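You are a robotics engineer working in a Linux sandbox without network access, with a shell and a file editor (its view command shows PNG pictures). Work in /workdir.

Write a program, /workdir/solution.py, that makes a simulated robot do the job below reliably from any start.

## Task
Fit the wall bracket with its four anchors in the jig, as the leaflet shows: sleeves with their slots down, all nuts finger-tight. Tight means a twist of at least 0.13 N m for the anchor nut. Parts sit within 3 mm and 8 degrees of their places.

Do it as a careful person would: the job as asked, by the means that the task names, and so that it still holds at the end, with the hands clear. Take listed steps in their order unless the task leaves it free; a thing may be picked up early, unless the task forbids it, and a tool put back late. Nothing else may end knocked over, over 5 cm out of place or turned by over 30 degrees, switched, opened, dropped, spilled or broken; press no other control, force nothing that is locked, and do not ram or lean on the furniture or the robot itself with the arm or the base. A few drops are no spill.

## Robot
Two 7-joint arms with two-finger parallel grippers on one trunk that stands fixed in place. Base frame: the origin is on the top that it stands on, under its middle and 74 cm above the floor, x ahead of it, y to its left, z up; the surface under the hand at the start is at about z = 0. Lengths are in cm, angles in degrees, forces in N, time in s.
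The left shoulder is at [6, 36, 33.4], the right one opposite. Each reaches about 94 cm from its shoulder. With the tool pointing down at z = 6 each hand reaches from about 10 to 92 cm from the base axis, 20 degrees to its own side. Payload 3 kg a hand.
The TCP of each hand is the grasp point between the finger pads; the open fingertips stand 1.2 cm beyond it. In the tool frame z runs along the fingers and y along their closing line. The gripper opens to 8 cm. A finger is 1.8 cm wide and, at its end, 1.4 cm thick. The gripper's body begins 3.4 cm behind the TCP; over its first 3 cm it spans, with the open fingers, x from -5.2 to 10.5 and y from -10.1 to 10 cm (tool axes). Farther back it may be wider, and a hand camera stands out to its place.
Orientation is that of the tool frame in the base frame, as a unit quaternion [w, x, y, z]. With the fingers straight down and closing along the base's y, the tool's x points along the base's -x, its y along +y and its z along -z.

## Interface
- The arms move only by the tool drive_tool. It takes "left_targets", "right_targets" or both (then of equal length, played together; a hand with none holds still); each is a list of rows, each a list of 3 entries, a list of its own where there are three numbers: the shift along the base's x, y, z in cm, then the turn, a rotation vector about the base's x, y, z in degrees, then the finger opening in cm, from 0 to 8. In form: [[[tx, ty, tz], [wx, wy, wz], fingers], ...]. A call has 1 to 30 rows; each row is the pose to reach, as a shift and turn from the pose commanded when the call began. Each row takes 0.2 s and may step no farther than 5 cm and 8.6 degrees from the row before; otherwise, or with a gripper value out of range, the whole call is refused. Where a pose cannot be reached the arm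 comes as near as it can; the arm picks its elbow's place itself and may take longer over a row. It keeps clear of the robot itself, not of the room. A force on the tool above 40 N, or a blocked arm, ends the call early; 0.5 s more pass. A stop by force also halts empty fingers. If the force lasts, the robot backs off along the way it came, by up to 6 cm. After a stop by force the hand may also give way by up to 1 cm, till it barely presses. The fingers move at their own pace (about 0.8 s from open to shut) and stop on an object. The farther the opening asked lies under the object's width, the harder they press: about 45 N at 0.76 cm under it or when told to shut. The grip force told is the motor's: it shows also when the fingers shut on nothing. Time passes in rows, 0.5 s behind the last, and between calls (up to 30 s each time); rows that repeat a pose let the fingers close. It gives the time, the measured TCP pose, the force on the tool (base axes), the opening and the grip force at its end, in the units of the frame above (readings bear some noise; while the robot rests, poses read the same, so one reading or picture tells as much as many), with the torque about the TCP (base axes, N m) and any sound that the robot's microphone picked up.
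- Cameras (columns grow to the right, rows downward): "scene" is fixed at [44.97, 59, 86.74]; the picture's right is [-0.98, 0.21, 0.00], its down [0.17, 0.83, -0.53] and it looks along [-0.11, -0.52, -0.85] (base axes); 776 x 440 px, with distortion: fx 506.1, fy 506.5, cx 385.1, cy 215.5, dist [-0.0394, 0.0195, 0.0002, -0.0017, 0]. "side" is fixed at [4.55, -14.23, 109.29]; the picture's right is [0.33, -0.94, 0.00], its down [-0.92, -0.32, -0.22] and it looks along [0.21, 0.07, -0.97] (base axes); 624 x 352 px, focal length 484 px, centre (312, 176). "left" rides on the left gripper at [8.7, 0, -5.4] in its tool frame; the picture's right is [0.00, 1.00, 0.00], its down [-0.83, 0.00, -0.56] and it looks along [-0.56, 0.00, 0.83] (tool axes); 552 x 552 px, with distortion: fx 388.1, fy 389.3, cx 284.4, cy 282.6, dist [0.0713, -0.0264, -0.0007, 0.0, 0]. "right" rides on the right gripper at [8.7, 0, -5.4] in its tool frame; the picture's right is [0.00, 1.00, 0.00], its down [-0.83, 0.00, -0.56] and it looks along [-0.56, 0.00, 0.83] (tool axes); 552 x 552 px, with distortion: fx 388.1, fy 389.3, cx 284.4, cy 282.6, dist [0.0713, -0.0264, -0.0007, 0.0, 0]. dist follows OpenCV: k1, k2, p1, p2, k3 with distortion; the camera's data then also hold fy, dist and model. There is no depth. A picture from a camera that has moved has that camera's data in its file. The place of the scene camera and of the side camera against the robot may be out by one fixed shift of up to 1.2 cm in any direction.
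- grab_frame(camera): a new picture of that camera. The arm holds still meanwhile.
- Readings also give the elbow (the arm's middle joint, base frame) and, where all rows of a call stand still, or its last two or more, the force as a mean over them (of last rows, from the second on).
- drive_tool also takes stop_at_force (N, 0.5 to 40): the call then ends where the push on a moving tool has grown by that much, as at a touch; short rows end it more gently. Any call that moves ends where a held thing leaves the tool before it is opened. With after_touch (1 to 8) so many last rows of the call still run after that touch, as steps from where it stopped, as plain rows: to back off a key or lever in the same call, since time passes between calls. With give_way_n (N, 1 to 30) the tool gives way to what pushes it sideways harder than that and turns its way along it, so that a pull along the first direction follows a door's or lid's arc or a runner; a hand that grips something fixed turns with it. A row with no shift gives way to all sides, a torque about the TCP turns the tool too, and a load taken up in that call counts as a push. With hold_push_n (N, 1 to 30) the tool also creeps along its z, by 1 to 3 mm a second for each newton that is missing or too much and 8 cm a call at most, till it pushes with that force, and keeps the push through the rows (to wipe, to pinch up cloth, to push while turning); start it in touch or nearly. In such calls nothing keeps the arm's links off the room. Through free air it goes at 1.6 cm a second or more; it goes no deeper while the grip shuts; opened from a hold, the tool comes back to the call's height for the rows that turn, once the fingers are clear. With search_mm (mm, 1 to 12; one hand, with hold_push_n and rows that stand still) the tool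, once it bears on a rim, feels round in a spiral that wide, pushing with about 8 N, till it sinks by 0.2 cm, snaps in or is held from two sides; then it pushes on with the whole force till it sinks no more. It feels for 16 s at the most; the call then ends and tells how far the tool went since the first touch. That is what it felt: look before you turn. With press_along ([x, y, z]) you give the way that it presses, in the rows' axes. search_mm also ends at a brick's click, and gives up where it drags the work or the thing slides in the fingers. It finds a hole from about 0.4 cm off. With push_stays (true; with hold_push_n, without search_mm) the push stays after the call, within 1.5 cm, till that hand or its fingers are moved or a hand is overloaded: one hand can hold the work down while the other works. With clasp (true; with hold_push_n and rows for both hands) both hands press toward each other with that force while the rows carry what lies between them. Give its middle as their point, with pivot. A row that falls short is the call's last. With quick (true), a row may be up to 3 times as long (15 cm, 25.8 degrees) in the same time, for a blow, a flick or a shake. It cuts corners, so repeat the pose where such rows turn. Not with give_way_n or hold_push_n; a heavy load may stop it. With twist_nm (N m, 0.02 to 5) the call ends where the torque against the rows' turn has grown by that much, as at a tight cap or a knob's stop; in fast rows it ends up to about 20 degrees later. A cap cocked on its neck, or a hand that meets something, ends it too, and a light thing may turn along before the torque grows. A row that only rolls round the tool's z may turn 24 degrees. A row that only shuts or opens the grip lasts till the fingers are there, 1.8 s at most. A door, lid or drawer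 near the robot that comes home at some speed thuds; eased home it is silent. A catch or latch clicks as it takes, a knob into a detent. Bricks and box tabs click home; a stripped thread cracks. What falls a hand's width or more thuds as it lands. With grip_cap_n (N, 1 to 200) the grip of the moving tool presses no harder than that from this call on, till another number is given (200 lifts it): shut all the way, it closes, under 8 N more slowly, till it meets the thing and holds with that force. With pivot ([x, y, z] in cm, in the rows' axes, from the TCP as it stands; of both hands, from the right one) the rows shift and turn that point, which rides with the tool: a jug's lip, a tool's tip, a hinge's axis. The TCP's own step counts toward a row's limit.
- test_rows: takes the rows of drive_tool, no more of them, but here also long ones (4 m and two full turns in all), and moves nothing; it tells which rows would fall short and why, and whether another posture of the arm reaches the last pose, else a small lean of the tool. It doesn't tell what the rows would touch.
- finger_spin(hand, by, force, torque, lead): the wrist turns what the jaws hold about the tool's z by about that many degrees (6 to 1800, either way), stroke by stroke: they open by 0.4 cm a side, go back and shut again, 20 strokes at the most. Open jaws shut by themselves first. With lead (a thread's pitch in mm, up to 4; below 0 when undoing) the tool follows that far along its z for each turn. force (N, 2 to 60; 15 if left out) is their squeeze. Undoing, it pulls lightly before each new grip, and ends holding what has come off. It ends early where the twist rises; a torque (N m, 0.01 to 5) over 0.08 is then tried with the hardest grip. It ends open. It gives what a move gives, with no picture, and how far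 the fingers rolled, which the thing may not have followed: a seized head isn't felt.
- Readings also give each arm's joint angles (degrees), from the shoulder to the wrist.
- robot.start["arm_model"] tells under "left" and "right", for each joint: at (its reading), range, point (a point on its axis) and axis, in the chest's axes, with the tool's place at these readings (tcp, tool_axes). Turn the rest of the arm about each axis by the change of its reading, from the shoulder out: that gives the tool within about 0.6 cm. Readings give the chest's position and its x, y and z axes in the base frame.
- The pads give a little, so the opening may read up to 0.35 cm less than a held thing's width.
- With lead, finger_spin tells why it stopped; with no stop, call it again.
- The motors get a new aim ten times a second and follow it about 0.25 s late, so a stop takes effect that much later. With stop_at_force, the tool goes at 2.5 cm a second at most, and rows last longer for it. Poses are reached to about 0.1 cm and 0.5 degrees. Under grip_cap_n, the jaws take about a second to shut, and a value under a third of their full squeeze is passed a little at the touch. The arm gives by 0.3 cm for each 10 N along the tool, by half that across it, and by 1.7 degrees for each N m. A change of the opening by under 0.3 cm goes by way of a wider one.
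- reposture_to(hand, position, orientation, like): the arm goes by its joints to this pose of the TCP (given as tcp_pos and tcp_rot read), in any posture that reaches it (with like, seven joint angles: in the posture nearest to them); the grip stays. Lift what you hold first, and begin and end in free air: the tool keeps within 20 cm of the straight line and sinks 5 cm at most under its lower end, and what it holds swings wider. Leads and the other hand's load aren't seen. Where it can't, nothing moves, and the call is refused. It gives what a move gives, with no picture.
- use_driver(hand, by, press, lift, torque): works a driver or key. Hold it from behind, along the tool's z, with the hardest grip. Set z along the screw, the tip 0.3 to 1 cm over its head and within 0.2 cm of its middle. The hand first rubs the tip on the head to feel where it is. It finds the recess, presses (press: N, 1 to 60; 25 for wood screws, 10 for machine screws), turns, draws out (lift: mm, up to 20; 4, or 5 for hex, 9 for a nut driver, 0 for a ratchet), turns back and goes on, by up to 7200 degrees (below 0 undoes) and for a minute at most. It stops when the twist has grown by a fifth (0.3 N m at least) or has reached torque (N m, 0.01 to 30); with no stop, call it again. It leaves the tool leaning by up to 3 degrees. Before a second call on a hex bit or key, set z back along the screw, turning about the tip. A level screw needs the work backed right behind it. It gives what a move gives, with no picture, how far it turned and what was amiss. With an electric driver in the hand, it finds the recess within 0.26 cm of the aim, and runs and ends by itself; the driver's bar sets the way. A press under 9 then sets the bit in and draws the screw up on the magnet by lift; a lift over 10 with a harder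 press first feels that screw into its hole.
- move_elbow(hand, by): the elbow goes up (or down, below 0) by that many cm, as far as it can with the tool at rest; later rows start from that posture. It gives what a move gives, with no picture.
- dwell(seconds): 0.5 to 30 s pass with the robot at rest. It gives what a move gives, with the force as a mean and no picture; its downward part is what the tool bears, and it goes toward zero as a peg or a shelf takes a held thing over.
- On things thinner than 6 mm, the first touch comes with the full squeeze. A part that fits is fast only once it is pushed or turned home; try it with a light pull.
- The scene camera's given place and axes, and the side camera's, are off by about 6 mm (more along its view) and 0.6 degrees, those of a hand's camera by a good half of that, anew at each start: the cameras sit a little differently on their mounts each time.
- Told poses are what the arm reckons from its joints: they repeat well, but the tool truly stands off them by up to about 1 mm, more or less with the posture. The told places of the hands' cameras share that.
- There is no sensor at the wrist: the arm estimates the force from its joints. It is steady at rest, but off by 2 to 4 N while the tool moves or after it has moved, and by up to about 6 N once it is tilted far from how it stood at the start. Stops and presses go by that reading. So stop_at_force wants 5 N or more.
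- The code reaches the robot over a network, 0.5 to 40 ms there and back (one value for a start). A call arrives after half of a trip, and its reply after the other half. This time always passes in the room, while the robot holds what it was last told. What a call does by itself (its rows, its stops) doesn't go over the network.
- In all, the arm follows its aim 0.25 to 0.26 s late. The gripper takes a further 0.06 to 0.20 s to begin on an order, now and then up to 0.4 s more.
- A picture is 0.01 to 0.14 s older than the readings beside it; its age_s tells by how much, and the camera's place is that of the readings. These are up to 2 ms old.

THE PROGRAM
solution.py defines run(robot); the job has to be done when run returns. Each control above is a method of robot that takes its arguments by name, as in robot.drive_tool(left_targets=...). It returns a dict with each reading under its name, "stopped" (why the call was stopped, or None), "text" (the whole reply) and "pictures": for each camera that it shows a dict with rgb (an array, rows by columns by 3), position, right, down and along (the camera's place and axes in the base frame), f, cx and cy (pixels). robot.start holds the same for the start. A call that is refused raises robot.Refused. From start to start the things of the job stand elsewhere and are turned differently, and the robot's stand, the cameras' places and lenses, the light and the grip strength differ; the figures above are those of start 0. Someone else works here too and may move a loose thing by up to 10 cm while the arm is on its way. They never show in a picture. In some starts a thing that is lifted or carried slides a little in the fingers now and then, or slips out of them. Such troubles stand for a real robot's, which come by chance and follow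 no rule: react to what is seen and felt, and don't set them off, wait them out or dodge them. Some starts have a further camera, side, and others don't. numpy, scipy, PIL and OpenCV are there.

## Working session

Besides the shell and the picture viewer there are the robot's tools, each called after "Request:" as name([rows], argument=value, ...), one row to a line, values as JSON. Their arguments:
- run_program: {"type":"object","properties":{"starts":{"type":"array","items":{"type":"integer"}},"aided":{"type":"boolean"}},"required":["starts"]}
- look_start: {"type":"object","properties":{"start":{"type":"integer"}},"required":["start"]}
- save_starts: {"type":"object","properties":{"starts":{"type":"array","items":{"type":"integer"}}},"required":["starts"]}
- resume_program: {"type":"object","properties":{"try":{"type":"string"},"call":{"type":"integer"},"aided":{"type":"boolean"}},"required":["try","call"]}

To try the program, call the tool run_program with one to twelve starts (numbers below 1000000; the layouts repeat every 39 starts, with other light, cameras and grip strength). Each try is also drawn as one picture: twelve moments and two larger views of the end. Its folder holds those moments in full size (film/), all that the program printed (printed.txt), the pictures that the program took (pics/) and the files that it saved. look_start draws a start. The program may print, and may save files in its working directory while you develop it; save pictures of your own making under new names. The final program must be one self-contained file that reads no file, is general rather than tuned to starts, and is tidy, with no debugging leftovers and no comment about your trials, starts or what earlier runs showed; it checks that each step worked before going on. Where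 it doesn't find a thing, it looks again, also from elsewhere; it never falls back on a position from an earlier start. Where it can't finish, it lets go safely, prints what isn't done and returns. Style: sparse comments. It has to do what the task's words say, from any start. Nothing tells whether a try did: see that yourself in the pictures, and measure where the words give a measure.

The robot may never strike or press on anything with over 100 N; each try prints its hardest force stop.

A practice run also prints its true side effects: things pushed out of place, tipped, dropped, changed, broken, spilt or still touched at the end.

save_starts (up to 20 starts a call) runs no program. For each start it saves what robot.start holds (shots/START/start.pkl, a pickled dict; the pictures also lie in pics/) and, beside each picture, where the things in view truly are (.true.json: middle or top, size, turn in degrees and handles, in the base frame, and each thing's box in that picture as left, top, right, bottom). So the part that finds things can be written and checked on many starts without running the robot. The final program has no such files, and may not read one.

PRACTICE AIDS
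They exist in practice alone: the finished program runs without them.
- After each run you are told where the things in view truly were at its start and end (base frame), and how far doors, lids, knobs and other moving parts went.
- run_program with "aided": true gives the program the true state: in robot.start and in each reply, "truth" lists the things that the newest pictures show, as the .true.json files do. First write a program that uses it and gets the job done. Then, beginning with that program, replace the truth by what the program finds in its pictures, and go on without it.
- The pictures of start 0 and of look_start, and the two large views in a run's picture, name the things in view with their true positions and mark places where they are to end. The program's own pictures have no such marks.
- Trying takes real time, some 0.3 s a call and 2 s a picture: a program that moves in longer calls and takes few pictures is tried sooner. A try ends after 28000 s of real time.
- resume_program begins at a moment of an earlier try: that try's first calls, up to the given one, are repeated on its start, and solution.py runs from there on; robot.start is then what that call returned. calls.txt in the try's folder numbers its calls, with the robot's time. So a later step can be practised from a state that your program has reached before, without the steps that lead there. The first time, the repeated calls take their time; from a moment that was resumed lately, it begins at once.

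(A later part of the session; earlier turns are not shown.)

Request:
run_program(starts=[212,213,216,217], aided=true)

```text
start 212: the program ran to its end; ended at 338 s after 212 calls; force stops 0; side effects: wb bolt0 is still touched; picture: runs/016_start212/film.png
truly, at the start (base frame, cm): wall bracket middle [39.1, -20.8, 2.3], turned -101.0 degrees; anchor bolt middle [24.5, 40.1, 5.9], turned -102.0 degrees; slotted sleeve middle [44.4, 12.7, 3.0], turned 10.0 degrees; anchor washer middle [29.1, -10.0, 2.1], turned -90.0 degrees; anchor bolt middle [23.1, 35.3, 5.9], turned -85.0 degrees; slotted sleeve middle [30.4, 50.1, 3.0], turned 39.0 degrees; anchor washer middle [29.1, -15.0, 2.1], turned -90.0 degrees; anchor bolt middle [21.7, 30.5, 5.9], turned -118.0 degrees; slotted sleeve middle [23.9, 12.1, 3.0], turned -43.0 degrees; anchor washer middle [29.1, -20.0, 2.1], turned -90.0 degrees; anchor bolt middle [20.4, 25.7, 5.9], turned -73.0 degrees; slotted sleeve middle [35.7, -5.5, 3.0], turned -18.0 degrees; anchor washer middle [29.1, -25.0, 2.1], turned -90.0 degrees; anchor nut middle [17.1, 13.0, 0.5], turned 116.0 degrees; anchor nut middle [39.8, 6.5, 0.5], turned 110.0 degrees; anchor nut middle [13.5, 0.7, 0.5], turned -150.0 degrees
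truly, at the end (base frame, cm): wall bracket middle [39.1, -20.8, 2.3], turned -101.0 degrees; anchor bolt middle [28.8, 2.8, 17.7], turned 151.0 degrees; slotted sleeve middle [44.4, 12.7, 3.0], turned 10.0 degrees; anchor washer middle [29.1, -10.0, 2.1], turned -90.0 degrees; anchor bolt middle [28.9, 13.2, 5.9], turned -89.0 degrees; slotted sleeve middle [30.4, 50.1, 3.0], turned 39.0 degrees; anchor washer middle [29.1, -15.0, 2.1], turned -90.0 degrees; anchor bolt middle [35.2, 2.7, 5.9], turned -149.0 degrees; slotted sleeve middle [23.9, 12.1, 3.0], turned -43.0 degrees; anchor washer middle [29.1, -20.0, 2.1], turned -90.0 degrees; anchor bolt middle [35.2, 13.2, 5.9], turned -92.0 degrees; slotted sleeve middle [35.7, -5.5, 3.0], turned -18.0 degrees; anchor nut middle [17.1, 13.0, 0.5], turned 116.0 degrees; anchor nut middle [44.0, 22.0, 0.5], turned 168.0 degrees; anchor nut middle [13.5, 0.7, 0.5], turned -150.0 degrees; anchor nut middle [18.6, -20.3, 0.5], turned 101.0 degrees
  ~~~~~~~~~^^^^^^^^^^^^^^^^^^^^^^^^^^^^^^^^^^^^^^^^^^^^^^
cv2.error: OpenCV(4.12.0) /io/opencv/modules/imgproc/src/imgwarp.cpp:1703: error: (-215:Assertion failed) !_map1.empty() in function 'remap'

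start 213: the program ran to its end; ended at 357 s after 232 calls; force stops 0; side effects: wb bolt1 is still touched; picture: runs/016_start213/film.png
truly, at the start (base frame, cm): wall bracket middle [42.8, -2.9, 2.3], turned 84.0 degrees; anchor bolt middle [19.5, 46.0, 5.9], turned -66.0 degrees; slotted sleeve middle [42.7, 26.1, 3.0], turned 138.0 degrees; anchor washer middle [31.4, -3.8, 2.1], turned -88.0 degrees; anchor bolt middle [21.3, 41.3, 5.9], turned -49.0 degrees; slotted sleeve middle [43.0, 52.1, 3.0], turned -152.0 degrees; anchor washer middle [31.6, -8.8, 2.1], turned -88.0 degrees; anchor bolt middle [23.0, 36.6, 5.9], turned -82.0 degrees; slotted sleeve middle [19.3, 52.9, 3.0], turned -94.0 degrees; anchor washer middle [31.7, -13.8, 2.1], turned -88.0 degrees; anchor bolt middle [24.7, 31.9, 5.9], turned -37.0 degrees; slotted sleeve middle [37.4, 11.3, 4.2], turned -68.0 degrees; anchor washer middle [31.9, -18.8, 2.1], turned -88.0 degrees; anchor nut middle [19.3, 10.6, 0.5], turned 151.0 degrees; anchor nut middle [34.8, 16.5, 1.7], turned 105.0 degrees; anchor nut middle [29.0, 20.4, 1.7], turned -109.0 degrees
truly, at the end (base frame, cm): wall bracket middle [42.8, -2.9, 2.3], turned 84.0 degrees; anchor bolt middle [28.8, 23.1, 5.9], turned 149.0 degrees; slotted sleeve middle [42.7, 26.1, 3.0], turned 138.0 degrees; anchor washer middle [31.4, -3.8, 2.1], turned -88.0 degrees; anchor bolt middle [28.5, 12.4, 17.6], turned 161.0 degrees; slotted sleeve middle [43.0, 52.1, 3.0], turned -152.0 degrees; anchor washer middle [31.6, -8.8, 2.1], turned -88.0 degrees; anchor bolt middle [35.2, 12.8, 5.9], turned 92.0 degrees; slotted sleeve middle [19.3, 52.9, 3.0], turned -94.0 degrees; anchor washer middle [31.7, -13.8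, 2.1], turned -88.0 degrees; anchor bolt middle [35.2, 23.2, 5.9], turned -88.0 degrees; slotted sleeve middle [20.0, 3.9, 3.0], turned -79.0 degrees; anchor washer middle [31.9, -18.8, 2.1], turned -88.0 degrees; anchor nut middle [19.3, 10.6, 0.5], turned 151.0 degrees; anchor nut middle [48.0, 14.0, 0.5], turned -151.0 degrees; anchor nut middle [40.1, -16.0, 0.5], turned -120.0 degrees
  ~~~~~~~~~^^^^^^^^^^^^^^^^^^^^^^^^^^^^^^^^^^^^^^^^^^^^^^
cv2.error: OpenCV(4.12.0) /io/opencv/modules/imgproc/src/imgwarp.cpp:1703: error: (-215:Assertion failed) !_map1.empty() in function 'remap'

start 216: the program ran to its end; ended at 1101 s after 767 calls; force stops 1, the hardest at 40 N; side effects: none; picture: runs/016_start216/film.png
truly, at the start (base frame, cm): wall bracket middle [41.7, -33.8, 2.3], turned 117.0 degrees; anchor bolt middle [19.7, 25.3, 5.9], turned -115.0 degrees; slotted sleeve middle [27.5, 5.7, 4.2], turned -56.0 degrees; anchor washer middle [22.9, -16.1, 2.1], turned -74.0 degrees; anchor bolt middle [17.3, 20.9, 5.9], turned -98.0 degrees; slotted sleeve middle [30.9, -5.3, 4.2], turned 114.0 degrees; anchor washer middle [24.3, -20.9, 2.1], turned -74.0 degrees; anchor bolt middle [14.8, 16.6, 5.9], turned -131.0 degrees; slotted sleeve middle [41.3, 15.2, 3.0], turned 26.0 degrees; anchor washer middle [25.7, -25.7, 2.1], turned -74.0 degrees; anchor bolt middle [12.4, 12.2, 5.9], turned -86.0 degrees; slotted sleeve middle [46.5, 9.0, 3.0], turned 87.0 degrees; anchor washer middle [27.1, -30.5, 2.1], turned -74.0 degrees; anchor nut middle [47.8, -2.9, 0.5], turned -138.0 degrees; anchor nut middle [16.9, 0.8, 0.5], turned -171.0 degrees; anchor nut middle [34.4, -1.0, 1.7], turned -121.0 degrees
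truly, at the end (base frame, cm): wall bracket middle [32.0, -2.1, 11.1], turned 90.0 degrees; anchor bolt middle [28.8, -7.2, 5.9], turned -157.0 degrees; slotted sleeve middle [35.2, -7.3, 5.8], turned -138.0 degrees; anchor washer middle [28.8, 3.1, 9.3], turned -52.0 degrees; anchor bolt middle [35.2, 3.2, 5.9], turned -157.0 degrees; slotted sleeve middle [28.8, -7.2, 5.8], turned 25.0 degrees; anchor washer middle [35.2, 3.2, 9.3], turned -15.0 degrees; anchor bolt middle [35.2, -7.2, 5.9], turned -155.0 degrees; slotted sleeve middle [35.2, 3.2, 5.8], turned -20.0 degrees; anchor washer middle [35.2, -7.2, 9.3], turned -72.0 degrees; anchor bolt middle [28.8, 3.2, 5.9], turned -155.0 degrees; slotted sleeve middle [28.8, 3.1, 5.8], turned 84.0 degrees; anchor washer middle [28.9, -7.2, 9.3], turned -51.0 degrees; anchor nut middle [35.2, -7.2, 10.1], turned -171.0 degrees; anchor nut middle [28.8, 3.2, 10.1], turned -155.0 degrees; anchor nut middle [35.2, 3.2, 10.0], turned 60.0 degrees

start 217: the program ran to its end; ended at 557 s after 358 calls; force stops 0; side effects: wb bolt2 is still touched; picture: runs/016_start217/film.png
truly, at the start (base frame, cm): wall bracket middle [40.5, -16.5, 2.3], turned -143.0 degrees; anchor bolt middle [21.3, 48.3, 5.9], turned -92.0 degrees; slotted sleeve middle [38.7, 55.0, 3.0], turned 138.0 degrees; anchor washer middle [20.6, -2.0, 2.1], turned -107.0 degrees; anchor bolt middle [20.7, 43.3, 5.9], turned -75.0 degrees; slotted sleeve middle [28.3, 57.5, 3.0], turned 144.0 degrees; anchor washer middle [19.2, -6.8, 2.1], turned -107.0 degrees; anchor bolt middle [20.2, 38.4, 5.9], turned -108.0 degrees; slotted sleeve middle [41.8, 24.6, 3.0], turned 88.0 degrees; anchor washer middle [17.7, -11.6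, 2.1], turned -107.0 degrees; anchor bolt middle [19.7, 33.4, 5.9], turned -63.0 degrees; slotted sleeve middle [14.5, 15.4, 3.0], turned -4.0 degrees; anchor washer middle [16.3, -16.4, 2.1], turned -107.0 degrees; anchor nut middle [6.8, 19.5, 0.5], turned 162.0 degrees; anchor nut middle [38.0, 12.2, 0.5], turned 171.0 degrees; anchor nut middle [27.6, -25.7, 0.5], turned 26.0 degrees
truly, at the end (base frame, cm): wall bracket middle [40.5, -16.5, 2.3], turned -143.0 degrees; anchor bolt middle [30.2, 23.2, 5.9], turned -151.0 degrees; slotted sleeve middle [38.7, 55.0, 3.0], turned 138.0 degrees; anchor washer middle [20.6, -2.0, 2.1], turned -107.0 degrees; anchor bolt middle [23.8, 23.3, 5.9], turned 150.0 degrees; slotted sleeve middle [28.3, 57.5, 3.0], turned 144.0 degrees; anchor washer middle [19.2, -6.8, 2.1], turned -107.0 degrees; anchor bolt middle [24.0, 12.4, 17.7], turned 162.0 degrees; slotted sleeve middle [41.8, 24.6, 3.0], turned 88.0 degrees; anchor washer middle [17.7, -11.6, 2.1], turned -107.0 degrees; anchor bolt middle [30.2, 12.8, 5.9], turned -92.0 degrees; slotted sleeve middle [14.5, 15.4, 3.0], turned -4.0 degrees; anchor washer middle [16.3, -16.4, 2.1], turned -107.0 degrees; anchor nut middle [6.8, 19.5, 0.5], turned 162.0 degrees; anchor nut middle [38.0, 12.2, 0.5], turned 171.0 degrees; anchor nut middle [27.6, -25.7, 0.5], turned 26.0 degrees
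Trying again: a bolt cannot be brought to its place as it is held
Trying again: a bolt slipped out of the fingers
Trying again: a bolt slipped out of the fingers
  ~~~~~~~~~^^^^^^^^^^^^^^^^^^^^^^^^^^^^^^^^^^^^^^^^^^^^^^
cv2.error: OpenCV(4.12.0) /io/opencv/modules/imgproc/src/imgwarp.cpp:1703: error: (-215:Assertion failed) !_map1.empty() in function 'remap'
```

```bash
cd /workdir/runs; tail -22 016_start212/log.txt | cut -c1-200; echo; grep -an "CHECKPOINT" 016_start216/log.txt | tail -22
```

```text
  File "solution.py", line 1455, in in_fingers
    scores = rating([0, 0, 0, 0, pitch, spin], shifts) - doubt - 0.004 * abs(pitch)
             ~~~~~~^^^^^^^^^^^^^^^^^^^^^^^^^^^^^^^^^^^
  File "solution.py", line 1450, in rating
    return np.mean([support(tracers, feature, place, x, shifts @ view.rot.T) for feature in features], 0)
                    ~~~~~~~^^^^^^^^^^^^^^^^^^^^^^^^^^^^^^^^^^^^^^^^^^^^^^^^^
  File "solution.py", line 453, in support
    score, seen = tracer.score(edges, R, t, shifts)
                  ~~~~~~~~~~~~^^^^^^^^^^^^^^^^^^^^^
  File "solution.py", line 394, in score
    pixels, normals, seen = self.locate(edges, R, t)
                            ~~~~~~~~~~~^^^^^^^^^^^^^
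  File "solution.py", line 380, in locate
    return pixels, normals, self.sample(self.free, pixels[:, None], cv2.INTER_NEAREST)[:, 0] > 0
                            ~~~~~~~~~~~^^^^^^^^^^^^^^^^^^^^^^^^^^^^^^^^^^^^^^^^^^^^^^^
  File "solution.py", line 384, in sample
    return cv2.remap(raster, pixels.astype(np.float32), None, how)
           ~~~~~~~~~^^^^^^^^^^^^^^^^^^^^^^^^^^^^^^^^^^^^^^^^^^^^^^
cv2.error: OpenCV(4.12.0) /io/opencv/modules/imgproc/src/imgwarp.cpp:1703: error: (-215:Assertion failed) !_map1.empty() in function 'remap'


CHECKPOINT 13 end call 212 clock 338.1

569:CHECKPOINT 22 washer 0 call 364 clock 506.1
579:CHECKPOINT 23 advance washer call 367 clock 508.3
609:CHECKPOINT 24 washer 1 call 385 clock 528.1
619:CHECKPOINT 25 advance washer call 388 clock 530.3
662:CHECKPOINT 26 washer 2 call 415 clock 559.2
671:CHECKPOINT 27 advance washer call 418 clock 561.7
703:CHECKPOINT 28 washer 3 call 438 clock 585.0
713:CHECKPOINT 29 advance nut call 441 clock 587.4
747:CHECKPOINT 30 nut 0 call 462 clock 616.1
800:CHECKPOINT 31 advance nut call 499 clock 686.9
834:CHECKPOINT 32 nut 1 call 520 clock 713.2
885:CHECKPOINT 33 advance nut call 556 clock 773.1
914:CHECKPOINT 34 advance nut call 575 clock 810.4
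946:CHECKPOINT 35 nut 2 call 595 clock 835.1
991:CHECKPOINT 36 advance nut call 627 clock 894.2
1021:CHECKPOINT 37 advance nut call 647 clock 929.3
1057:CHECKPOINT 38 nut 3 call 670 clock 958.5
1116:CHECKPOINT 39 tighten 0 call 710 clock 1019.7
1137:CHECKPOINT 40 tighten 3 call 724 clock 1040.0
1154:CHECKPOINT 41 tighten 1 call 733 clock 1054.4
1175:CHECKPOINT 42 tighten 2 call 747 clock 1071.1
1210:CHECKPOINT 43 end call 767 clock 1100.7
```

View /workdir/runs/016_start216/film.png

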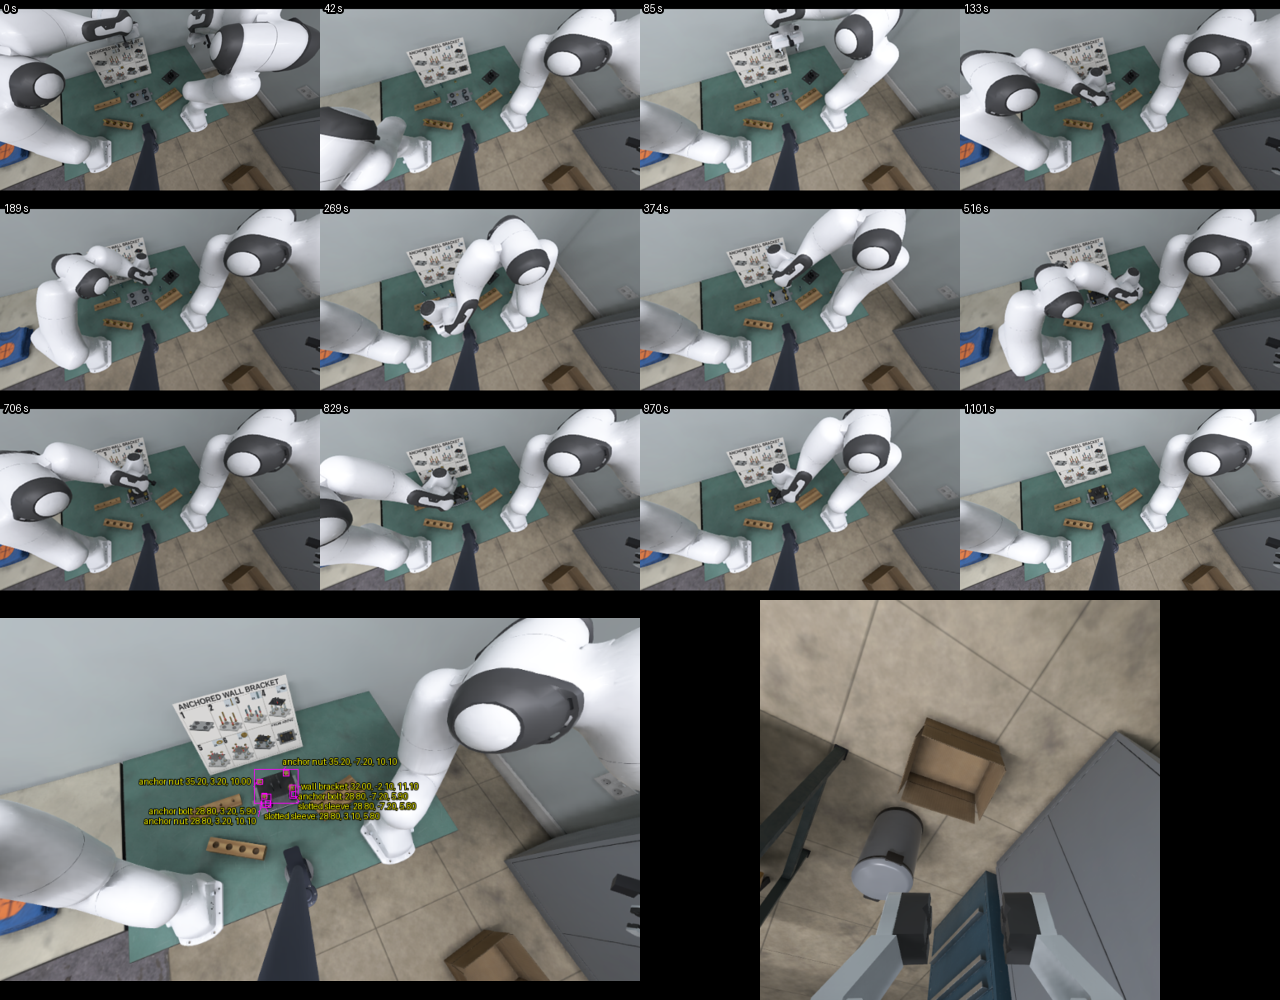

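```bash
cd /workdir/runs; head -1 016_start216/log.txt; sed -n '735,1210p' 016_start216/log.txt | grep -av "^  call\|test\|seen" | cut -c1-190 | sed 's/  */ /g'
```

```text
EXP {'step': 4, 'snug': 0.04, 'tight': 0.25}
 in fingers nut [-0.02 -0.02 0.02 -0.03 0.89 0.2 ] 0.55 grid [-0.12 0. 0.08 0. 0. 0. ] 0.53
 tip 0 [ 0.02 -0.13 9.4 ] 0.53
 tip 2 [ 0.07 -0.09 9.4 ] 0.67
 lowered nut 0 short -0.1 off [ 0.03 -0.06]
 started 290 290.1615901894663 sank 0.15 of 0.141 [-0.01, 0.49, 0.06]
 TRUTH bracket [32.0, -2.0, 11.1] y89 t0 bolt [35.3, 3.1, 5.9] y-150 t1 washer [35.3, 3.1, 9.3] y-16 t0 sleeve [35.3, 3.2, 5.8] y-15 t1 nut [35.3, 3.1, 10.9] y90 t1
CHECKPOINT 30 nut 0 call 462 clock 616.1
 stroke 251 -251 False sum 541 [35.17 3.06 11.5 ] [0.12, 0.4, -0.06] [3.3, 2.6, -1.1] 1.84
 stroke 290 -290 False sum 831 [35.27 3.08 11.54] [0.07, 0.33, -0.12] [3.6, 1.0, -2.9] 1.84
 stroke 250 -250 False sum 1080 [35.17 3.07 11.39] [0.23, 0.13, -0.06] [3.4, 3.1, -0.9] 1.84
 stroke 290 -290 False sum 1370 [35.26 3.06 11.25] [-0.14, 0.18, 0.06] [1.8, 1.0, -1.7] 1.84
 stroke 250 -250 False sum 1620 [35.25 3.1 11.14] [0.21, 0.09, 0.04] [2.3, 1.6, -1.8] 1.84
 stroke 230 -230 False sum 1850 [35.22 3.11 11.02] [-0.09, 0.25, -0.07] [2.7, 2.2, -0.8] 1.84
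 stroke 112 -112 False sum 1962 [35.22 3.09 10.99] [0.12, 0.31, -0.18] [-0.6, 1.2, -0.5] 1.84
 TRUTH bracket [32.1, -2.1, 11.1] y89 t0 bolt [35.2, 3.1, 5.9] y-154 t1 washer [35.2, 3.1, 9.3] y-16 t0 sleeve [35.2, 3.2, 5.8] y-18 t1 nut [35.2, 3.1, 10.1] y-142 t1
 stroke 112 -57 True sum 2020 [35.25 3. 10.93] [0.08, 0.0, -0.16] [1.0, 1.2, -0.6] 1.84
 TRUTH bracket [32.1, -2.1, 11.1] y90 t0 bolt [35.2, 3.1, 5.9] y-154 t1 washer [35.2, 3.1, 9.4] y-17 t0 sleeve [35.2, 3.1, 5.8] y-18 t1 nut [35.2, 3.0, 10.0] y161 t1
 TRUTH bracket [32.1, -2.0, 11.1] y90 t0 bolt [35.2, 3.2, 5.9] y-154 t0 washer [35.2, 3.2, 9.3] y-16 t0 sleeve [35.2, 3.2, 5.8] y-18 t0 nut [35.2, 3.2, 10.0] y161 t0
 tip 0 [-0. -0.04 9.4 ] 0.59
 tip 2 [0.03 0.11 9.4 ] 0.53
 seated? nut 0 [-0.06 0.04 0.01] 0.61 0.1
cpu 1.2
CHECKPOINT 31 advance nut call 499 clock 686.9
pick left <nut [47.81 -2.81 0.46] y41 t0 s0.75> yaw 11 pitch 0 cost 1.66 [ 42.86 16.44 -0. 122.64 -0. 40.92 54.25]
 TRUTH bracket [32.1, -2.0, 11.1] y90 t0 nut [47.8, -2.9, 0.5] y-138 t0
 TRUTH bracket [32.1, -2.0, 11.1] y90 t0 nut [47.8, -2.9, 0.5] y-138 t0
 TRUTH bracket [32.1, -2.0, 11.1] y90 t0 sleeve [35.2, -7.2, 5.8] y-134 t0 bolt [35.2, -7.2, 5.9] y-150 t0 washer [35.3, -7.1, 9.3] y-74 t0 nut [35.2, -7.3, 16.3] y-100 t0
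 in fingers nut [ 0.02 -0.02 -0.11 -0.04 -3.01 0.33] 0.56 grid [ 0. -0.06 -0.08 0. -4.5 0. ] 0.54
 tip 1 [-0.01 -0.08 9.4 ] 0.54
 tip 3 [0.03 0.01 9.4 ] 0.66
 lowered nut 1 short -0.05 off [ 0.04 -0.01]
 started 290 289.2884487162178 sank 0.12 of 0.141 [0.1, 0.14, 0.16]
 TRUTH bracket [32.0, -2.0, 11.1] y89 t0 sleeve [35.2, -7.3, 5.8] y-138 t0 bolt [35.2, -7.2, 5.9] y-154 t0 washer [35.2, -7.2, 9.3] y-73 t0 nut [35.2, -7.2, 10.9] y-30 t0
CHECKPOINT 32 nut 1 call 520 clock 713.2
 stroke 255 -255 False sum 545 [35.3 -7.2 11.55] [0.05, 0.31, 0.0] [0.4, 2.3, -1.0] 1.84
 stroke 242 -242 False sum 787 [35.24 -7.21 11.46] [-0.02, 0.42, -0.1] [3.7, 2.1, -1.8] 1.84
 stroke 240 -241 False sum 1027 [35.28 -7.28 11.29] [0.38, 0.26, -0.02] [-1.5, 1.7, -1.1] 1.84
 stroke 240 -240 False sum 1268 [35.2 -7.24 11.21] [0.18, 0.29, -0.16] [3.1, 3.8, -0.7] 1.84
 stroke 240 -240 False sum 1508 [35.3 -7.18 11.03] [0.24, -0.05, -0.11] [-0.6, 3.6, -0.4] 1.84
 stroke 240 -240 False sum 1748 [35.29 -7.17 10.91] [0.18, 0.19, 0.04] [0.3, 3.0, -2.1] 1.84
 stroke 102 -102 False sum 1850 [35.18 -7.25 10.94] [0.06, 0.27, -0.35] [-0.2, 2.2, -1.6] 1.84
 stroke 112 -15 True sum 1866 [35.22 -7.19 10.97] [-0.19, 0.41, -0.12] [3.7, 0.6, -0.4] 1.84
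 TRUTH bracket [31.9, -2.1, 11.1] y90 t0 sleeve [35.2, -7.3, 5.8] y-138 t0 bolt [35.2, -7.2, 5.9] y-155 t0 washer [35.2, -7.3, 9.3] y-72 t0 nut [35.2, -7.2, 10.1] y-165 t0
 TRUTH bracket [31.9, -2.1, 11.1] y90 t0 sleeve [35.2, -7.3, 5.8] y-138 t0 bolt [35.2, -7.2, 5.9] y-155 t0 washer [35.2, -7.3, 9.3] y-72 t0 nut [35.2, -7.2, 10.1] y-165 t0
 tip 1 [ 0.03 -0.05 9.4 ] 0.61
 tip 3 [-0.14 0.09 9.4 ] 0.57
 seated? nut 1 [-0.05 0.01 0.02] 0.66 0.1
cpu 1.9
CHECKPOINT 33 advance nut call 556 clock 773.1
pick left <nut [16.72 0.78 0.26] y8 t11 s0.84> yaw -142 pitch 0 cost 0.4 [ 73.08 -13.53 0.01 161.44 0.01 32.09 -69.31]
 TRUTH bracket [31.9, -2.1, 11.1] y90 t0 nut [16.9, 0.8, 0.5] y-171 t0
 TRUTH bracket [31.9, -2.1, 11.1] y90 t0 nut [16.9, 0.8, 0.5] y-171 t0
 TRUTH bracket [31.9, -2.1, 11.1] y90 t0 nut [16.8, 0.8, 16.2] y-174 t0
 in fingers nut [-0.03 -0.02 0.11 -0.04 3.96 -0.04] 0.35 grid [ 0.06 0. 0.08 0. 12. 0. ] 0.35
set aside nut [ 32. -20.03 1.7 ] pitch 3
cpu 12.7
CHECKPOINT 34 advance nut call 575 clock 810.4
pick left <nut [ 32.07 -19.99 0.5 ] y30 t0 s0.00> yaw -60 pitch 0 cost 0.27 [ 65.04 23.27 -0. 111.96 -0. 44.77 5.43]
 TRUTH bracket [31.9, -2.1, 11.1] y90 t0 nut [32.1, -19.9, 0.5] y-150 t0
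 TRUTH bracket [31.9, -2.1, 11.1] y90 t0 nut [32.1, -19.9, 0.5] y-150 t0
 TRUTH bracket [31.9, -2.1, 11.1] y90 t0 washer [28.8, 3.2, 9.3] y-52 t0 bolt [28.8, 3.2, 5.9] y-149 t0 sleeve [28.9, 3.1, 5.8] y88 t0 nut [28.8, 3.3, 16.3] y-40 t0
 in fingers nut [-0.04 -0.02 0.05 -0.05 0.47 -0.17] 0.63 grid [-0.24 0. 0.16 0. -3. 0. ] 0.6
 tip 2 [-0.01 -0.1 9.4 ] 0.56
 lowered nut 2 short -0.13 off [ 0.03 -0.01]
 started 290 290.05766616313537 sank 0.14 of 0.141 [0.57, 0.27, -0.19]
 TRUTH bracket [31.9, -2.1, 11.1] y90 t0 washer [28.8, 3.1, 9.3] y-52 t0 bolt [28.8, 3.1, 5.9] y-150 t0 sleeve [28.9, 3.1, 5.8] y87 t0 nut [28.8, 3.1, 10.9] y30 t0
CHECKPOINT 35 nut 2 call 595 clock 835.1
 stroke 257 -257 False sum 547 [28.82 3.11 11.6 ] [0.21, 0.09, -0.14] [2.0, 1.7, -0.1] 1.84
 stroke 290 -290 False sum 836 [28.85 3.12 11.46] [0.06, 0.29, 0.07] [2.2, -0.6, -2.9] 1.84
 stroke 250 -250 False sum 1087 [28.79 3.09 11.33] [0.38, 0.09, -0.12] [2.8, 2.6, -0.2] 1.84
 stroke 290 -290 False sum 1377 [28.83 3.12 11.22] [0.15, 0.15, -0.1] [2.3, 0.9, -0.4] 1.84
 stroke 251 -251 False sum 1628 [28.79 3.12 11.11] [0.09, -0.16, -0.14] [1.5, 3.9, 0.4] 1.84
 stroke 222 -222 False sum 1850 [28.81 3.13 10.96] [0.18, 0.23, -0.03] [1.2, 0.9, -1.4] 1.84
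 stroke 112 -49 True sum 1900 [28.77 3.16 10.95] [0.05, 0.31, 0.0] [2.9, 1.4, -3.0] 1.84
 TRUTH bracket [31.9, -2.1, 11.1] y90 t0 washer [28.8, 3.0, 9.3] y-52 t0 bolt [28.8, 3.1, 5.9] y-154 t1 sleeve [28.9, 3.1, 5.8] y84 t0 nut [28.8, 3.1, 10.1] y-139 t1
 TRUTH bracket [31.9, -2.1, 11.1] y90 t0 washer [28.8, 3.1, 9.3] y-52 t0 bolt [28.8, 3.2, 5.9] y-154 t0 sleeve [28.9, 3.1, 5.8] y84 t0 nut [28.8, 3.2, 10.1] y-139 t0
 tip 2 [-0.02 -0. 9.4 ] 0.63
 seated? nut 2 [-0.02 0.02 0.02] 0.68 0.1
cpu 0.7
CHECKPOINT 36 advance nut call 627 clock 894.2
pick right <nut [ 21.36 -43.37 0.46] y28 t0 s0.74> yaw -62 pitch 40 cost 3.22 [-22.37 -13.59 -23.48 158.69 6.65 72.25 14.15]
 TRUTH bracket [31.9, -2.1, 11.1] y90 t0
 TRUTH bracket [31.9, -2.1, 11.1] y90 t0
 TRUTH bracket [31.9, -2.1, 11.1] y90 t0
 in fingers nut [-0.06 0.03 0.05 0.01 -0.84 -0.2 ] 0.64 grid [ 0. 0. 0. 0. -1.5 0. ] 0.59
set aside nut [ 31.97 -52.07 1.81] pitch 41
cpu 4.8
CHECKPOINT 37 advance nut call 647 clock 929.3
pick right <nut [ 31.95 -52.01 0.5 ] y-0 t0 s0.00> yaw -30 pitch 0 cost 0.8 [-31.7 -9.61 -0.08 157.66 -0.03 31.95 -1.41]
 TRUTH bracket [31.9, -2.1, 11.1] y90 t0
 TRUTH bracket [31.9, -2.1, 11.1] y90 t0
 TRUTH bracket [31.9, -2.1, 11.1] y90 t0 bolt [28.8, -7.2, 5.9] y-150 t0 sleeve [28.9, -7.2, 5.8] y30 t0 washer [28.8, -7.2, 9.3] y-52 t0
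 in fingers nut [-0.05 -0. -0.01 -0.01 1.02 -1.31] 0.54 grid [-0.06 0. 0. 0. 1.5 0. ] 0.53
 tip 1 [ 0.01 -0.02 9.4 ] 0.62
 tip 3 [0.06 0.08 9.4 ] 0.84
 lowered nut 3 short -0.1 off [-0.05 -0.08]
 started 288.9 288.5690499128297 sank 0.16 of 0.14 [0.04, 0.18, -0.04]
 TRUTH bracket [32.0, -2.1, 11.1] y90 t0 bolt [28.8, -7.2, 5.9] y-155 t0 sleeve [28.9, -7.2, 5.8] y26 t0 washer [28.8, -7.2, 9.3] y-52 t0
CHECKPOINT 38 nut 3 call 670 clock 958.5
 stroke 290 -24 True sum 313 [28.81 -7.15 11.78] [-0.23, -0.06, 0.15] [-0.6, 1.1, -0.6] 1.84
 TRUTH bracket [32.0, -2.1, 11.1] y90 t0 bolt [28.8, -7.2, 5.9] y-155 t0 sleeve [28.9, -7.2, 5.8] y26 t0 washer [28.9, -7.2, 9.3] y-52 t0
 stroke 276 -276 False sum 589 [28.77 -7.17 11.65] [0.08, 0.03, 0.2] [0.1, -0.1, -0.6] 1.84
 stroke 290 -290 False sum 879 [28.79 -7.21 11.5 ] [-0.2, 0.01, 0.18] [0.7, 0.0, 0.0] 1.84
 stroke 253 -253 False sum 1132 [28.81 -7.21 11.42] [0.06, -0.11, 0.22] [-0.4, 0.0, 3.8] 1.84
 stroke 290 -290 False sum 1422 [28.76 -7.23 11.24] [-0.08, 0.0, 0.06] [0.7, -1.0, 0.1] 1.84
 stroke 290 -35 True sum 1457 [28.81 -7.15 11.25] [-0.2, 0.09, 0.19] [1.7, 0.5, 0.3] 1.84
 TRUTH bracket [32.0, -2.1, 11.1] y90 t0 bolt [28.8, -7.2, 5.9] y-157 t0 sleeve [28.8, -7.2, 5.8] y24 t0 washer [28.8, -7.2, 9.3] y-52 t0
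 stroke 274 -274 False sum 1731 [28.79 -7.19 11.09] [-0.26, 0.04, 0.18] [0.5, -0.2, 0.6] 1.84
 stroke 119 -7 True sum 1738 [28.81 -7.18 11.04] [0.02, 0.06, 0.08] [0.0, -0.1, -1.6] 1.84
 TRUTH bracket [32.0, -2.1, 11.1] y90 t0 bolt [28.8, -7.2, 5.9] y-157 t0 sleeve [28.8, -7.2, 5.8] y24 t0 washer [28.8, -7.2, 9.3] y-52 t0
 stroke 112 -54 True sum 1792 [28.81 -7.21 11. ] [-0.01, 0.09, 0.18] [1.4, 0.2, 0.1] 1.84
 TRUTH bracket [32.0, -2.1, 11.1] y90 t0 bolt [28.8, -7.2, 5.9] y-157 t0 sleeve [28.8, -7.2, 5.8] y24 t0 washer [28.8, -7.2, 9.3] y-52 t0
 TRUTH bracket [32.0, -2.1, 11.1] y90 t0 bolt [28.8, -7.2, 5.9] y-157 t0 sleeve [28.8, -7.2, 5.8] y24 t0 washer [28.8, -7.2, 9.3] y-52 t0
 tip 1 [ 0.01 -0.05 9.4 ] 0.75
 tip 3 [ 0.11 -0.02 9.4 ] 0.65
 seated? nut 3 [-0.15 -0.02 0.02] 0.72 0.1
cpu 0.9
CHECKPOINT 39 tighten 0 call 710 clock 1019.7
 TRUTH bracket [32.0, -2.1, 11.1] y90 t0 bolt [35.2, 3.2, 5.9] y-154 t0 washer [35.2, 3.2, 9.3] y-16 t0 sleeve [35.2, 3.2, 5.8] y-18 t0 nut [35.2, 3.2, 10.0] y160 t0
 tip 0 [ 0. -0.02 9.4 ] 0.73
 tip 3 [ 0.14 -0.1 9.4 ] 0.53
 before [0.09, -0.1, 0.12]
 tight 0 -100 False [0.08, -0.11, 0.09] [0.8, -0.3, -0.5] 1.84
 TRUTH bracket [32.0, -2.1, 11.1] y90 t0 bolt [35.2, 3.2, 5.9] y-157 t0 washer [35.2, 3.2, 9.3] y-16 t0 sleeve [35.2, 3.2, 5.8] y-20 t0 nut [35.2, 3.2, 10.0] y60 t0
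CHECKPOINT 40 tighten 3 call 724 clock 1040.0
 TRUTH bracket [32.0, -2.1, 11.1] y90 t0 bolt [28.8, -7.2, 5.9] y-157 t0 sleeve [28.8, -7.2, 5.8] y24 t0 washer [28.8, -7.2, 9.3] y-52 t0
 tip 0 [0.08 0.19 9.4 ] 0.37
 tip 1 [-0.02 -0.02 9.4 ] 0.58
 tip 3 [ 0.02 -0.11 9.4 ] 0.61
 before [0.05, -0.07, 0.14]
 tight 3 -100 False [0.19, 0.27, 0.14] [-2.7, 1.5, -1.6] 1.84
 TRUTH bracket [32.0, -2.1, 11.1] y90 t0 bolt [28.9, -7.2, 5.9] y-157 t1 sleeve [28.9, -7.2, 5.8] y25 t1 washer [28.9, -7.2, 9.3] y-51 t0
CHECKPOINT 41 tighten 1 call 733 clock 1054.4
 TRUTH bracket [32.0, -2.1, 11.1] y90 t0 sleeve [35.2, -7.3, 5.8] y-138 t0 bolt [35.2, -7.2, 5.9] y-155 t0 washer [35.2, -7.2, 9.3] y-72 t0 nut [35.2, -7.2, 10.1] y-165 t0
 tip 0 [ 0.07 -0.16 9.4 ] 0.7
 tip 1 [ 0.08 -0.08 9.4 ] 0.67
 before [0.16, 0.0, -0.03]
 tight 1 -7 True [-0.25, -0.01, 0.17] [-0.5, 1.1, 0.2] 1.84
 TRUTH bracket [32.0, -2.1, 11.1] y90 t0 sleeve [35.2, -7.3, 5.8] y-138 t0 bolt [35.2, -7.2, 5.9] y-155 t0 washer [35.2, -7.2, 9.3] y-72 t0 nut [35.2, -7.2, 10.1] y-171 t0
CHECKPOINT 42 tighten 2 call 747 clock 1071.1
 TRUTH bracket [32.0, -2.1, 11.1] y90 t0 washer [28.8, 3.1, 9.3] y-52 t0 bolt [28.8, 3.2, 5.9] y-154 t0 sleeve [28.9, 3.2, 5.8] y84 t0 nut [28.8, 3.2, 10.1] y-139 t0
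 tip 0 [0. 0.01 9.4 ] 0.45
 tip 2 [-0.04 0.05 9.4 ] 0.69
 before [-0.15, 0.09, 0.0]
 tight 2 -15 True [-0.13, -0.02, 0.13] [1.8, 0.2, 0.6] 1.84
 TRUTH bracket [32.0, -2.1, 11.1] y90 t0 washer [28.8, 3.1, 9.3] y-52 t0 bolt [28.8, 3.2, 5.9] y-155 t0 sleeve [28.8, 3.1, 5.8] y84 t0 nut [28.8, 3.2, 10.1] y-155 t0
 TRUTH bracket [32.0, -2.1, 11.1] y90 t0 bolt [35.2, 3.2, 5.9] y-157 t0 washer [35.2, 3.2, 9.3] y-15 t0 sleeve [35.2, 3.2, 5.8] y-20 t0 nut [35.2, 3.2, 10.0] y60 t0
 TRUTH bracket [32.0, -2.1, 11.1] y90 t0 washer [28.8, 3.1, 9.3] y-52 t0 bolt [28.8, 3.2, 5.9] y-155 t0 sleeve [28.8, 3.1, 5.8] y84 t0 nut [28.8, 3.2, 10.1] y-155 t0
 TRUTH bracket [32.0, -2.1, 11.1] y90 t0 sleeve [35.2, -7.3, 5.8] y-138 t0 bolt [35.2, -7.2, 5.9] y-155 t0 washer [35.2, -7.2, 9.3] y-72 t0 nut [35.2, -7.2, 10.1] y-171 t0
 tip 0 [-0.01 0.03 9.4 ] 0.67
 tip 1 [-0.01 0. 9.4 ] 0.78
 tip 2 [-0.03 0.02 9.41] 0.82
 tip 3 [-0.03 -0.02 9.41] 0.8
 seated? bracket 0 [-0.01 -0.08 -0.11] 0.5 0.1
CHECKPOINT 43 end call 767 clock 1100.7
```

```bash
cd /workdir/runs; grep -l "finger_spin" */calls.txt; for f in $(grep -l "finger_spin" */calls.txt); do d=$(dirname $f); echo == $d; grep -a "finger_spin" $f | cut -c1-220 | head -8; ls $d; done; sed -n '1,400p' 016_start216/calls.txt | grep -ai "stop" | head -3
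```

```text
006_start117/calls.txt
006_start39/calls.txt
006_start78/calls.txt
007_start39/calls.txt
== 006_start117
241 337.1 s finger_spin
243 339.1 s finger_spin
245 341.2 s finger_spin
247 343.2 s finger_spin
264 377.6 s finger_spin
266 379.6 s finger_spin
268 381.7 s finger_spin
270 383.7 s finger_spin
calls.txt
film
film.png
log.txt
pics
printed.txt
snap_001_right_held.pkl
snap_002_right_over.pkl
snap_003_right_in.pkl
snap_004_right_out.pkl
snap_005_right_held.pkl
snap_006_right_over.pkl
snap_007_right_in.pkl
snap_008_right_out.pkl
snap_009_right_held.pkl
snap_010_right_over.pkl
snap_011_right_in.pkl
snap_012_right_out.pkl
snap_013_right_held.pkl
snap_014_right_over.pkl
snap_015_right_stuck.pkl
snap_016_right_in.pkl
snap_017_right_out.pkl
snap_018_left_held.pkl
snap_019_left_over.pkl
snap_020_left_in.pkl
snap_021_left_out.pkl
snap_022_left_held.pkl
snap_023_left_over.pkl
snap_024_left_in.pkl
snap_025_left_out.pkl
snap_026_left_held.pkl
snap_027_left_over.pkl
snap_028_left_in.pkl
snap_029_left_out.pkl
snap_030_left_held.pkl
snap_031_left_over.pkl
snap_032_left_stuck.pkl
snap_033_left_in.pkl
snap_034_left_out.pkl
snap_035_right_pre.pkl
snap_036_right_grip.pkl
snap_037_right_held.pkl
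snap_038_right_over.pkl
snap_039_right_stuck.pkl
snap_040_right_in.pkl
snap_041_right_out.pkl
snap_042_right.pkl
snap_043_right_pre.pkl
snap_044_right_grip.pkl
snap_045_right_held.pkl
snap_046_right_over.pkl
snap_047_right_stuck.pkl
snap_048_right_in.pkl
snap_049_right_out.pkl
snap_050_right_pre.pkl
snap_051_right_grip.pkl
snap_052_right_held.pkl
snap_053_right_over.pkl
snap_054_right_stuck.pkl
snap_055_right_in.pkl
snap_056_right_out.pkl
snap_057_right_pre.pkl
snap_058_right_grip.pkl
snap_059_right_held.pkl
snap_060_right_over.pkl
snap_061_right_stuck.pkl
snap_062_right_in.pkl
snap_063_right_out.pkl
snap_064_right_pre.pkl
snap_065_right_grip.pkl
snap_066_right_held.pkl
snap_067_right_over.pkl
snap_068_right_stuck.pkl
snap_069_right_in.pkl
snap_070_right_out.pkl
snap_071_right.pkl
snap_072_right_pre.pkl
snap_073_right_grip.pkl
snap_074_right_held.pkl
snap_075_right_over.pkl
snap_076_right_touch.pkl
snap_077_right_spun.pkl
snap_078_right_spun.pkl
snap_079_right_spun.pkl
snap_080_right_spun.pkl
snap_081_right_pre.pkl
snap_082_right_grip.pkl
snap_083_right_held.pkl
snap_084_right_over.pkl
snap_085_right_touch.pkl
snap_086_right_spun.pkl
snap_087_right_spun.pkl
snap_088_right_spun.pkl
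snap_089_right_spun.pkl
snap_090_right_pre.pkl
snap_091_right_grip.pkl
snap_092_right_held.pkl
snap_093_right_over.pkl
snap_094_right_touch.pkl
snap_095_right_spun.pkl
snap_096_right_spun.pkl
snap_097_right_spun.pkl
snap_098_right_spun.pkl
snap_099_right.pkl
solution.py
== 006_start39
231 289.8 s finger_spin
233 291.9 s finger_spin
235 294.0 s finger_spin
237 296.1 s finger_spin
254 330.6 s finger_spin
256 332.7 s finger_spin
258 334.8 s finger_spin
260 336.9 s finger_spin
calls.txt
film
film.png
log.txt
pics
printed.txt
snap_001_right_held.pkl
snap_002_right_over.pkl
snap_003_right_in.pkl
snap_004_right_out.pkl
snap_005_right_held.pkl
snap_006_right_over.pkl
snap_007_right_in.pkl
snap_008_right_out.pkl
snap_009_right_held.pkl
snap_010_right_over.pkl
snap_011_right_in.pkl
snap_012_right_out.pkl
snap_013_right_held.pkl
snap_014_right_over.pkl
snap_015_right_in.pkl
snap_016_right_out.pkl
snap_017_left_held.pkl
snap_018_left_over.pkl
snap_019_left_in.pkl
snap_020_left_out.pkl
snap_021_left_held.pkl
snap_022_left_over.pkl
snap_023_left_in.pkl
snap_024_left_out.pkl
snap_025_left_held.pkl
snap_026_left_over.pkl
snap_027_left_in.pkl
snap_028_left_out.pkl
snap_029_left_held.pkl
snap_030_left_over.pkl
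snap_031_left_stuck.pkl
snap_032_left_in.pkl
snap_033_left_out.pkl
snap_034_right_pre.pkl
snap_035_right_grip.pkl
snap_036_right_held.pkl
snap_037_right_over.pkl
snap_038_right_in.pkl
snap_039_right_out.pkl
snap_040_right.pkl
snap_041_right_pre.pkl
snap_042_right_grip.pkl
snap_043_right_held.pkl
snap_044_right_over.pkl
snap_045_right_in.pkl
snap_046_right_out.pkl
snap_047_right_pre.pkl
snap_048_right_grip.pkl
snap_049_right_held.pkl
snap_050_right_over.pkl
snap_051_right_in.pkl
snap_052_right_out.pkl
snap_053_right_pre.pkl
snap_054_right_grip.pkl
snap_055_right_held.pkl
snap_056_right_over.pkl
snap_057_right_in.pkl
snap_058_right_out.pkl
snap_059_right_pre.pkl
snap_060_right_grip.pkl
snap_061_right_held.pkl
snap_062_right_over.pkl
snap_063_right_stuck.pkl
snap_064_right_in.pkl
snap_065_right_out.pkl
snap_066_right.pkl
snap_067_right_pre.pkl
snap_068_right_grip.pkl
snap_069_right_held.pkl
snap_070_right_over.pkl
snap_071_right_touch.pkl
snap_072_right_spun.pkl
snap_073_right_spun.pkl
snap_074_right_spun.pkl
snap_075_right_spun.pkl
snap_076_right_pre.pkl
snap_077_right_grip.pkl
snap_078_right_held.pkl
snap_079_right_over.pkl
snap_080_right_touch.pkl
snap_081_right_spun.pkl
snap_082_right_spun.pkl
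snap_083_right_spun.pkl
snap_084_right_spun.pkl
snap_085_right_pre.pkl
snap_086_right_grip.pkl
snap_087_right_held.pkl
snap_088_right_over.pkl
snap_089_right_touch.pkl
snap_090_right_spun.pkl
snap_091_right_spun.pkl
snap_092_right_spun.pkl
snap_093_right_spun.pkl
snap_094_right.pkl
solution.py
== 006_start78
239 331.9 s finger_spin
241 333.9 s finger_spin
243 335.9 s finger_spin
245 338.0 s finger_spin
262 373.1 s finger_spin
264 375.2 s finger_spin
266 377.2 s finger_spin
268 379.2 s finger_spin
calls.txt
film
film.png
log.txt
pics
printed.txt
snap_001_right_held.pkl
snap_002_right_over.pkl
snap_003_right_stuck.pkl
snap_004_right_in.pkl
snap_005_right_out.pkl
snap_006_right_held.pkl
snap_007_right_over.pkl
snap_008_right_in.pkl
snap_009_right_out.pkl
snap_010_right_held.pkl
snap_011_right_over.pkl
snap_012_right_in.pkl
snap_013_right_out.pkl
snap_014_right_held.pkl
snap_015_right_over.pkl
snap_016_right_in.pkl
snap_017_right_out.pkl
snap_018_left_held.pkl
snap_019_left_over.pkl
snap_020_left_in.pkl
snap_021_left_out.pkl
snap_022_left_held.pkl
snap_023_left_over.pkl
snap_024_left_in.pkl
snap_025_left_out.pkl
snap_026_left_held.pkl
snap_027_left_over.pkl
snap_028_left_in.pkl
snap_029_left_out.pkl
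snap_030_left_held.pkl
snap_031_left_over.pkl
snap_032_left_stuck.pkl
snap_033_left_in.pkl
snap_034_left_out.pkl
snap_035_right_pre.pkl
snap_036_right_grip.pkl
snap_037_right_held.pkl
snap_038_right_over.pkl
snap_039_right_in.pkl
snap_040_right_out.pkl
snap_041_right.pkl
snap_042_right_pre.pkl
snap_043_right_grip.pkl
snap_044_right_held.pkl
snap_045_right_over.pkl
snap_046_right_stuck.pkl
snap_047_right_in.pkl
snap_048_right_out.pkl
snap_049_right_pre.pkl
snap_050_right_grip.pkl
snap_051_right_held.pkl
snap_052_right_over.pkl
snap_053_right_stuck.pkl
snap_054_right_in.pkl
snap_055_right_out.pkl
snap_056_right_pre.pkl
snap_057_right_grip.pkl
snap_058_right_held.pkl
snap_059_right_over.pkl
snap_060_right_stuck.pkl
snap_061_right_in.pkl
snap_062_right_out.pkl
snap_063_right_pre.pkl
snap_064_right_grip.pkl
snap_065_right_held.pkl
snap_066_right_over.pkl
snap_067_right_stuck.pkl
snap_068_right_in.pkl
snap_069_right_out.pkl
snap_070_right.pkl
snap_071_right_pre.pkl
snap_072_right_grip.pkl
snap_073_right_held.pkl
snap_074_right_over.pkl
snap_075_right_touch.pkl
snap_076_right_spun.pkl
snap_077_right_spun.pkl
snap_078_right_spun.pkl
snap_079_right_spun.pkl
snap_080_right_pre.pkl
snap_081_right_grip.pkl
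snap_082_right_held.pkl
snap_083_right_over.pkl
snap_084_right_touch.pkl
snap_085_right_spun.pkl
snap_086_right_spun.pkl
snap_087_right_spun.pkl
snap_088_right_spun.pkl
snap_089_right_pre.pkl
snap_090_right_grip.pkl
snap_091_right_held.pkl
snap_092_right_over.pkl
snap_093_right_touch.pkl
snap_094_right_spun.pkl
snap_095_right_spun.pkl
snap_096_right_spun.pkl
snap_097_right_spun.pkl
snap_098_right.pkl
solution.py
== 007_start39
194 267.3 s finger_spin
196 317.6 s finger_spin
198 383.2 s finger_spin
200 428.9 s finger_spin
217 463.9 s finger_spin
219 466.0 s finger_spin
221 468.1 s finger_spin
223 470.2 s finger_spin
calls.txt
film
film.png
log.txt
pics
printed.txt
snap_001_right_pre.pkl
snap_002_right_grip.pkl
snap_003_right_held.pkl
snap_004_right_over.pkl
snap_005_right_touch.pkl
snap_006_right_spun.pkl
snap_007_right_spun.pkl
snap_008_right_spun.pkl
snap_009_right_spun.pkl
snap_010_right_pre.pkl
snap_011_right_grip.pkl
snap_012_right_held.pkl
snap_013_right_over.pkl
snap_014_right_touch.pkl
snap_015_right_spun.pkl
snap_016_right_spun.pkl
snap_017_right_spun.pkl
snap_018_right_spun.pkl
snap_019_right.pkl
solution.py
```

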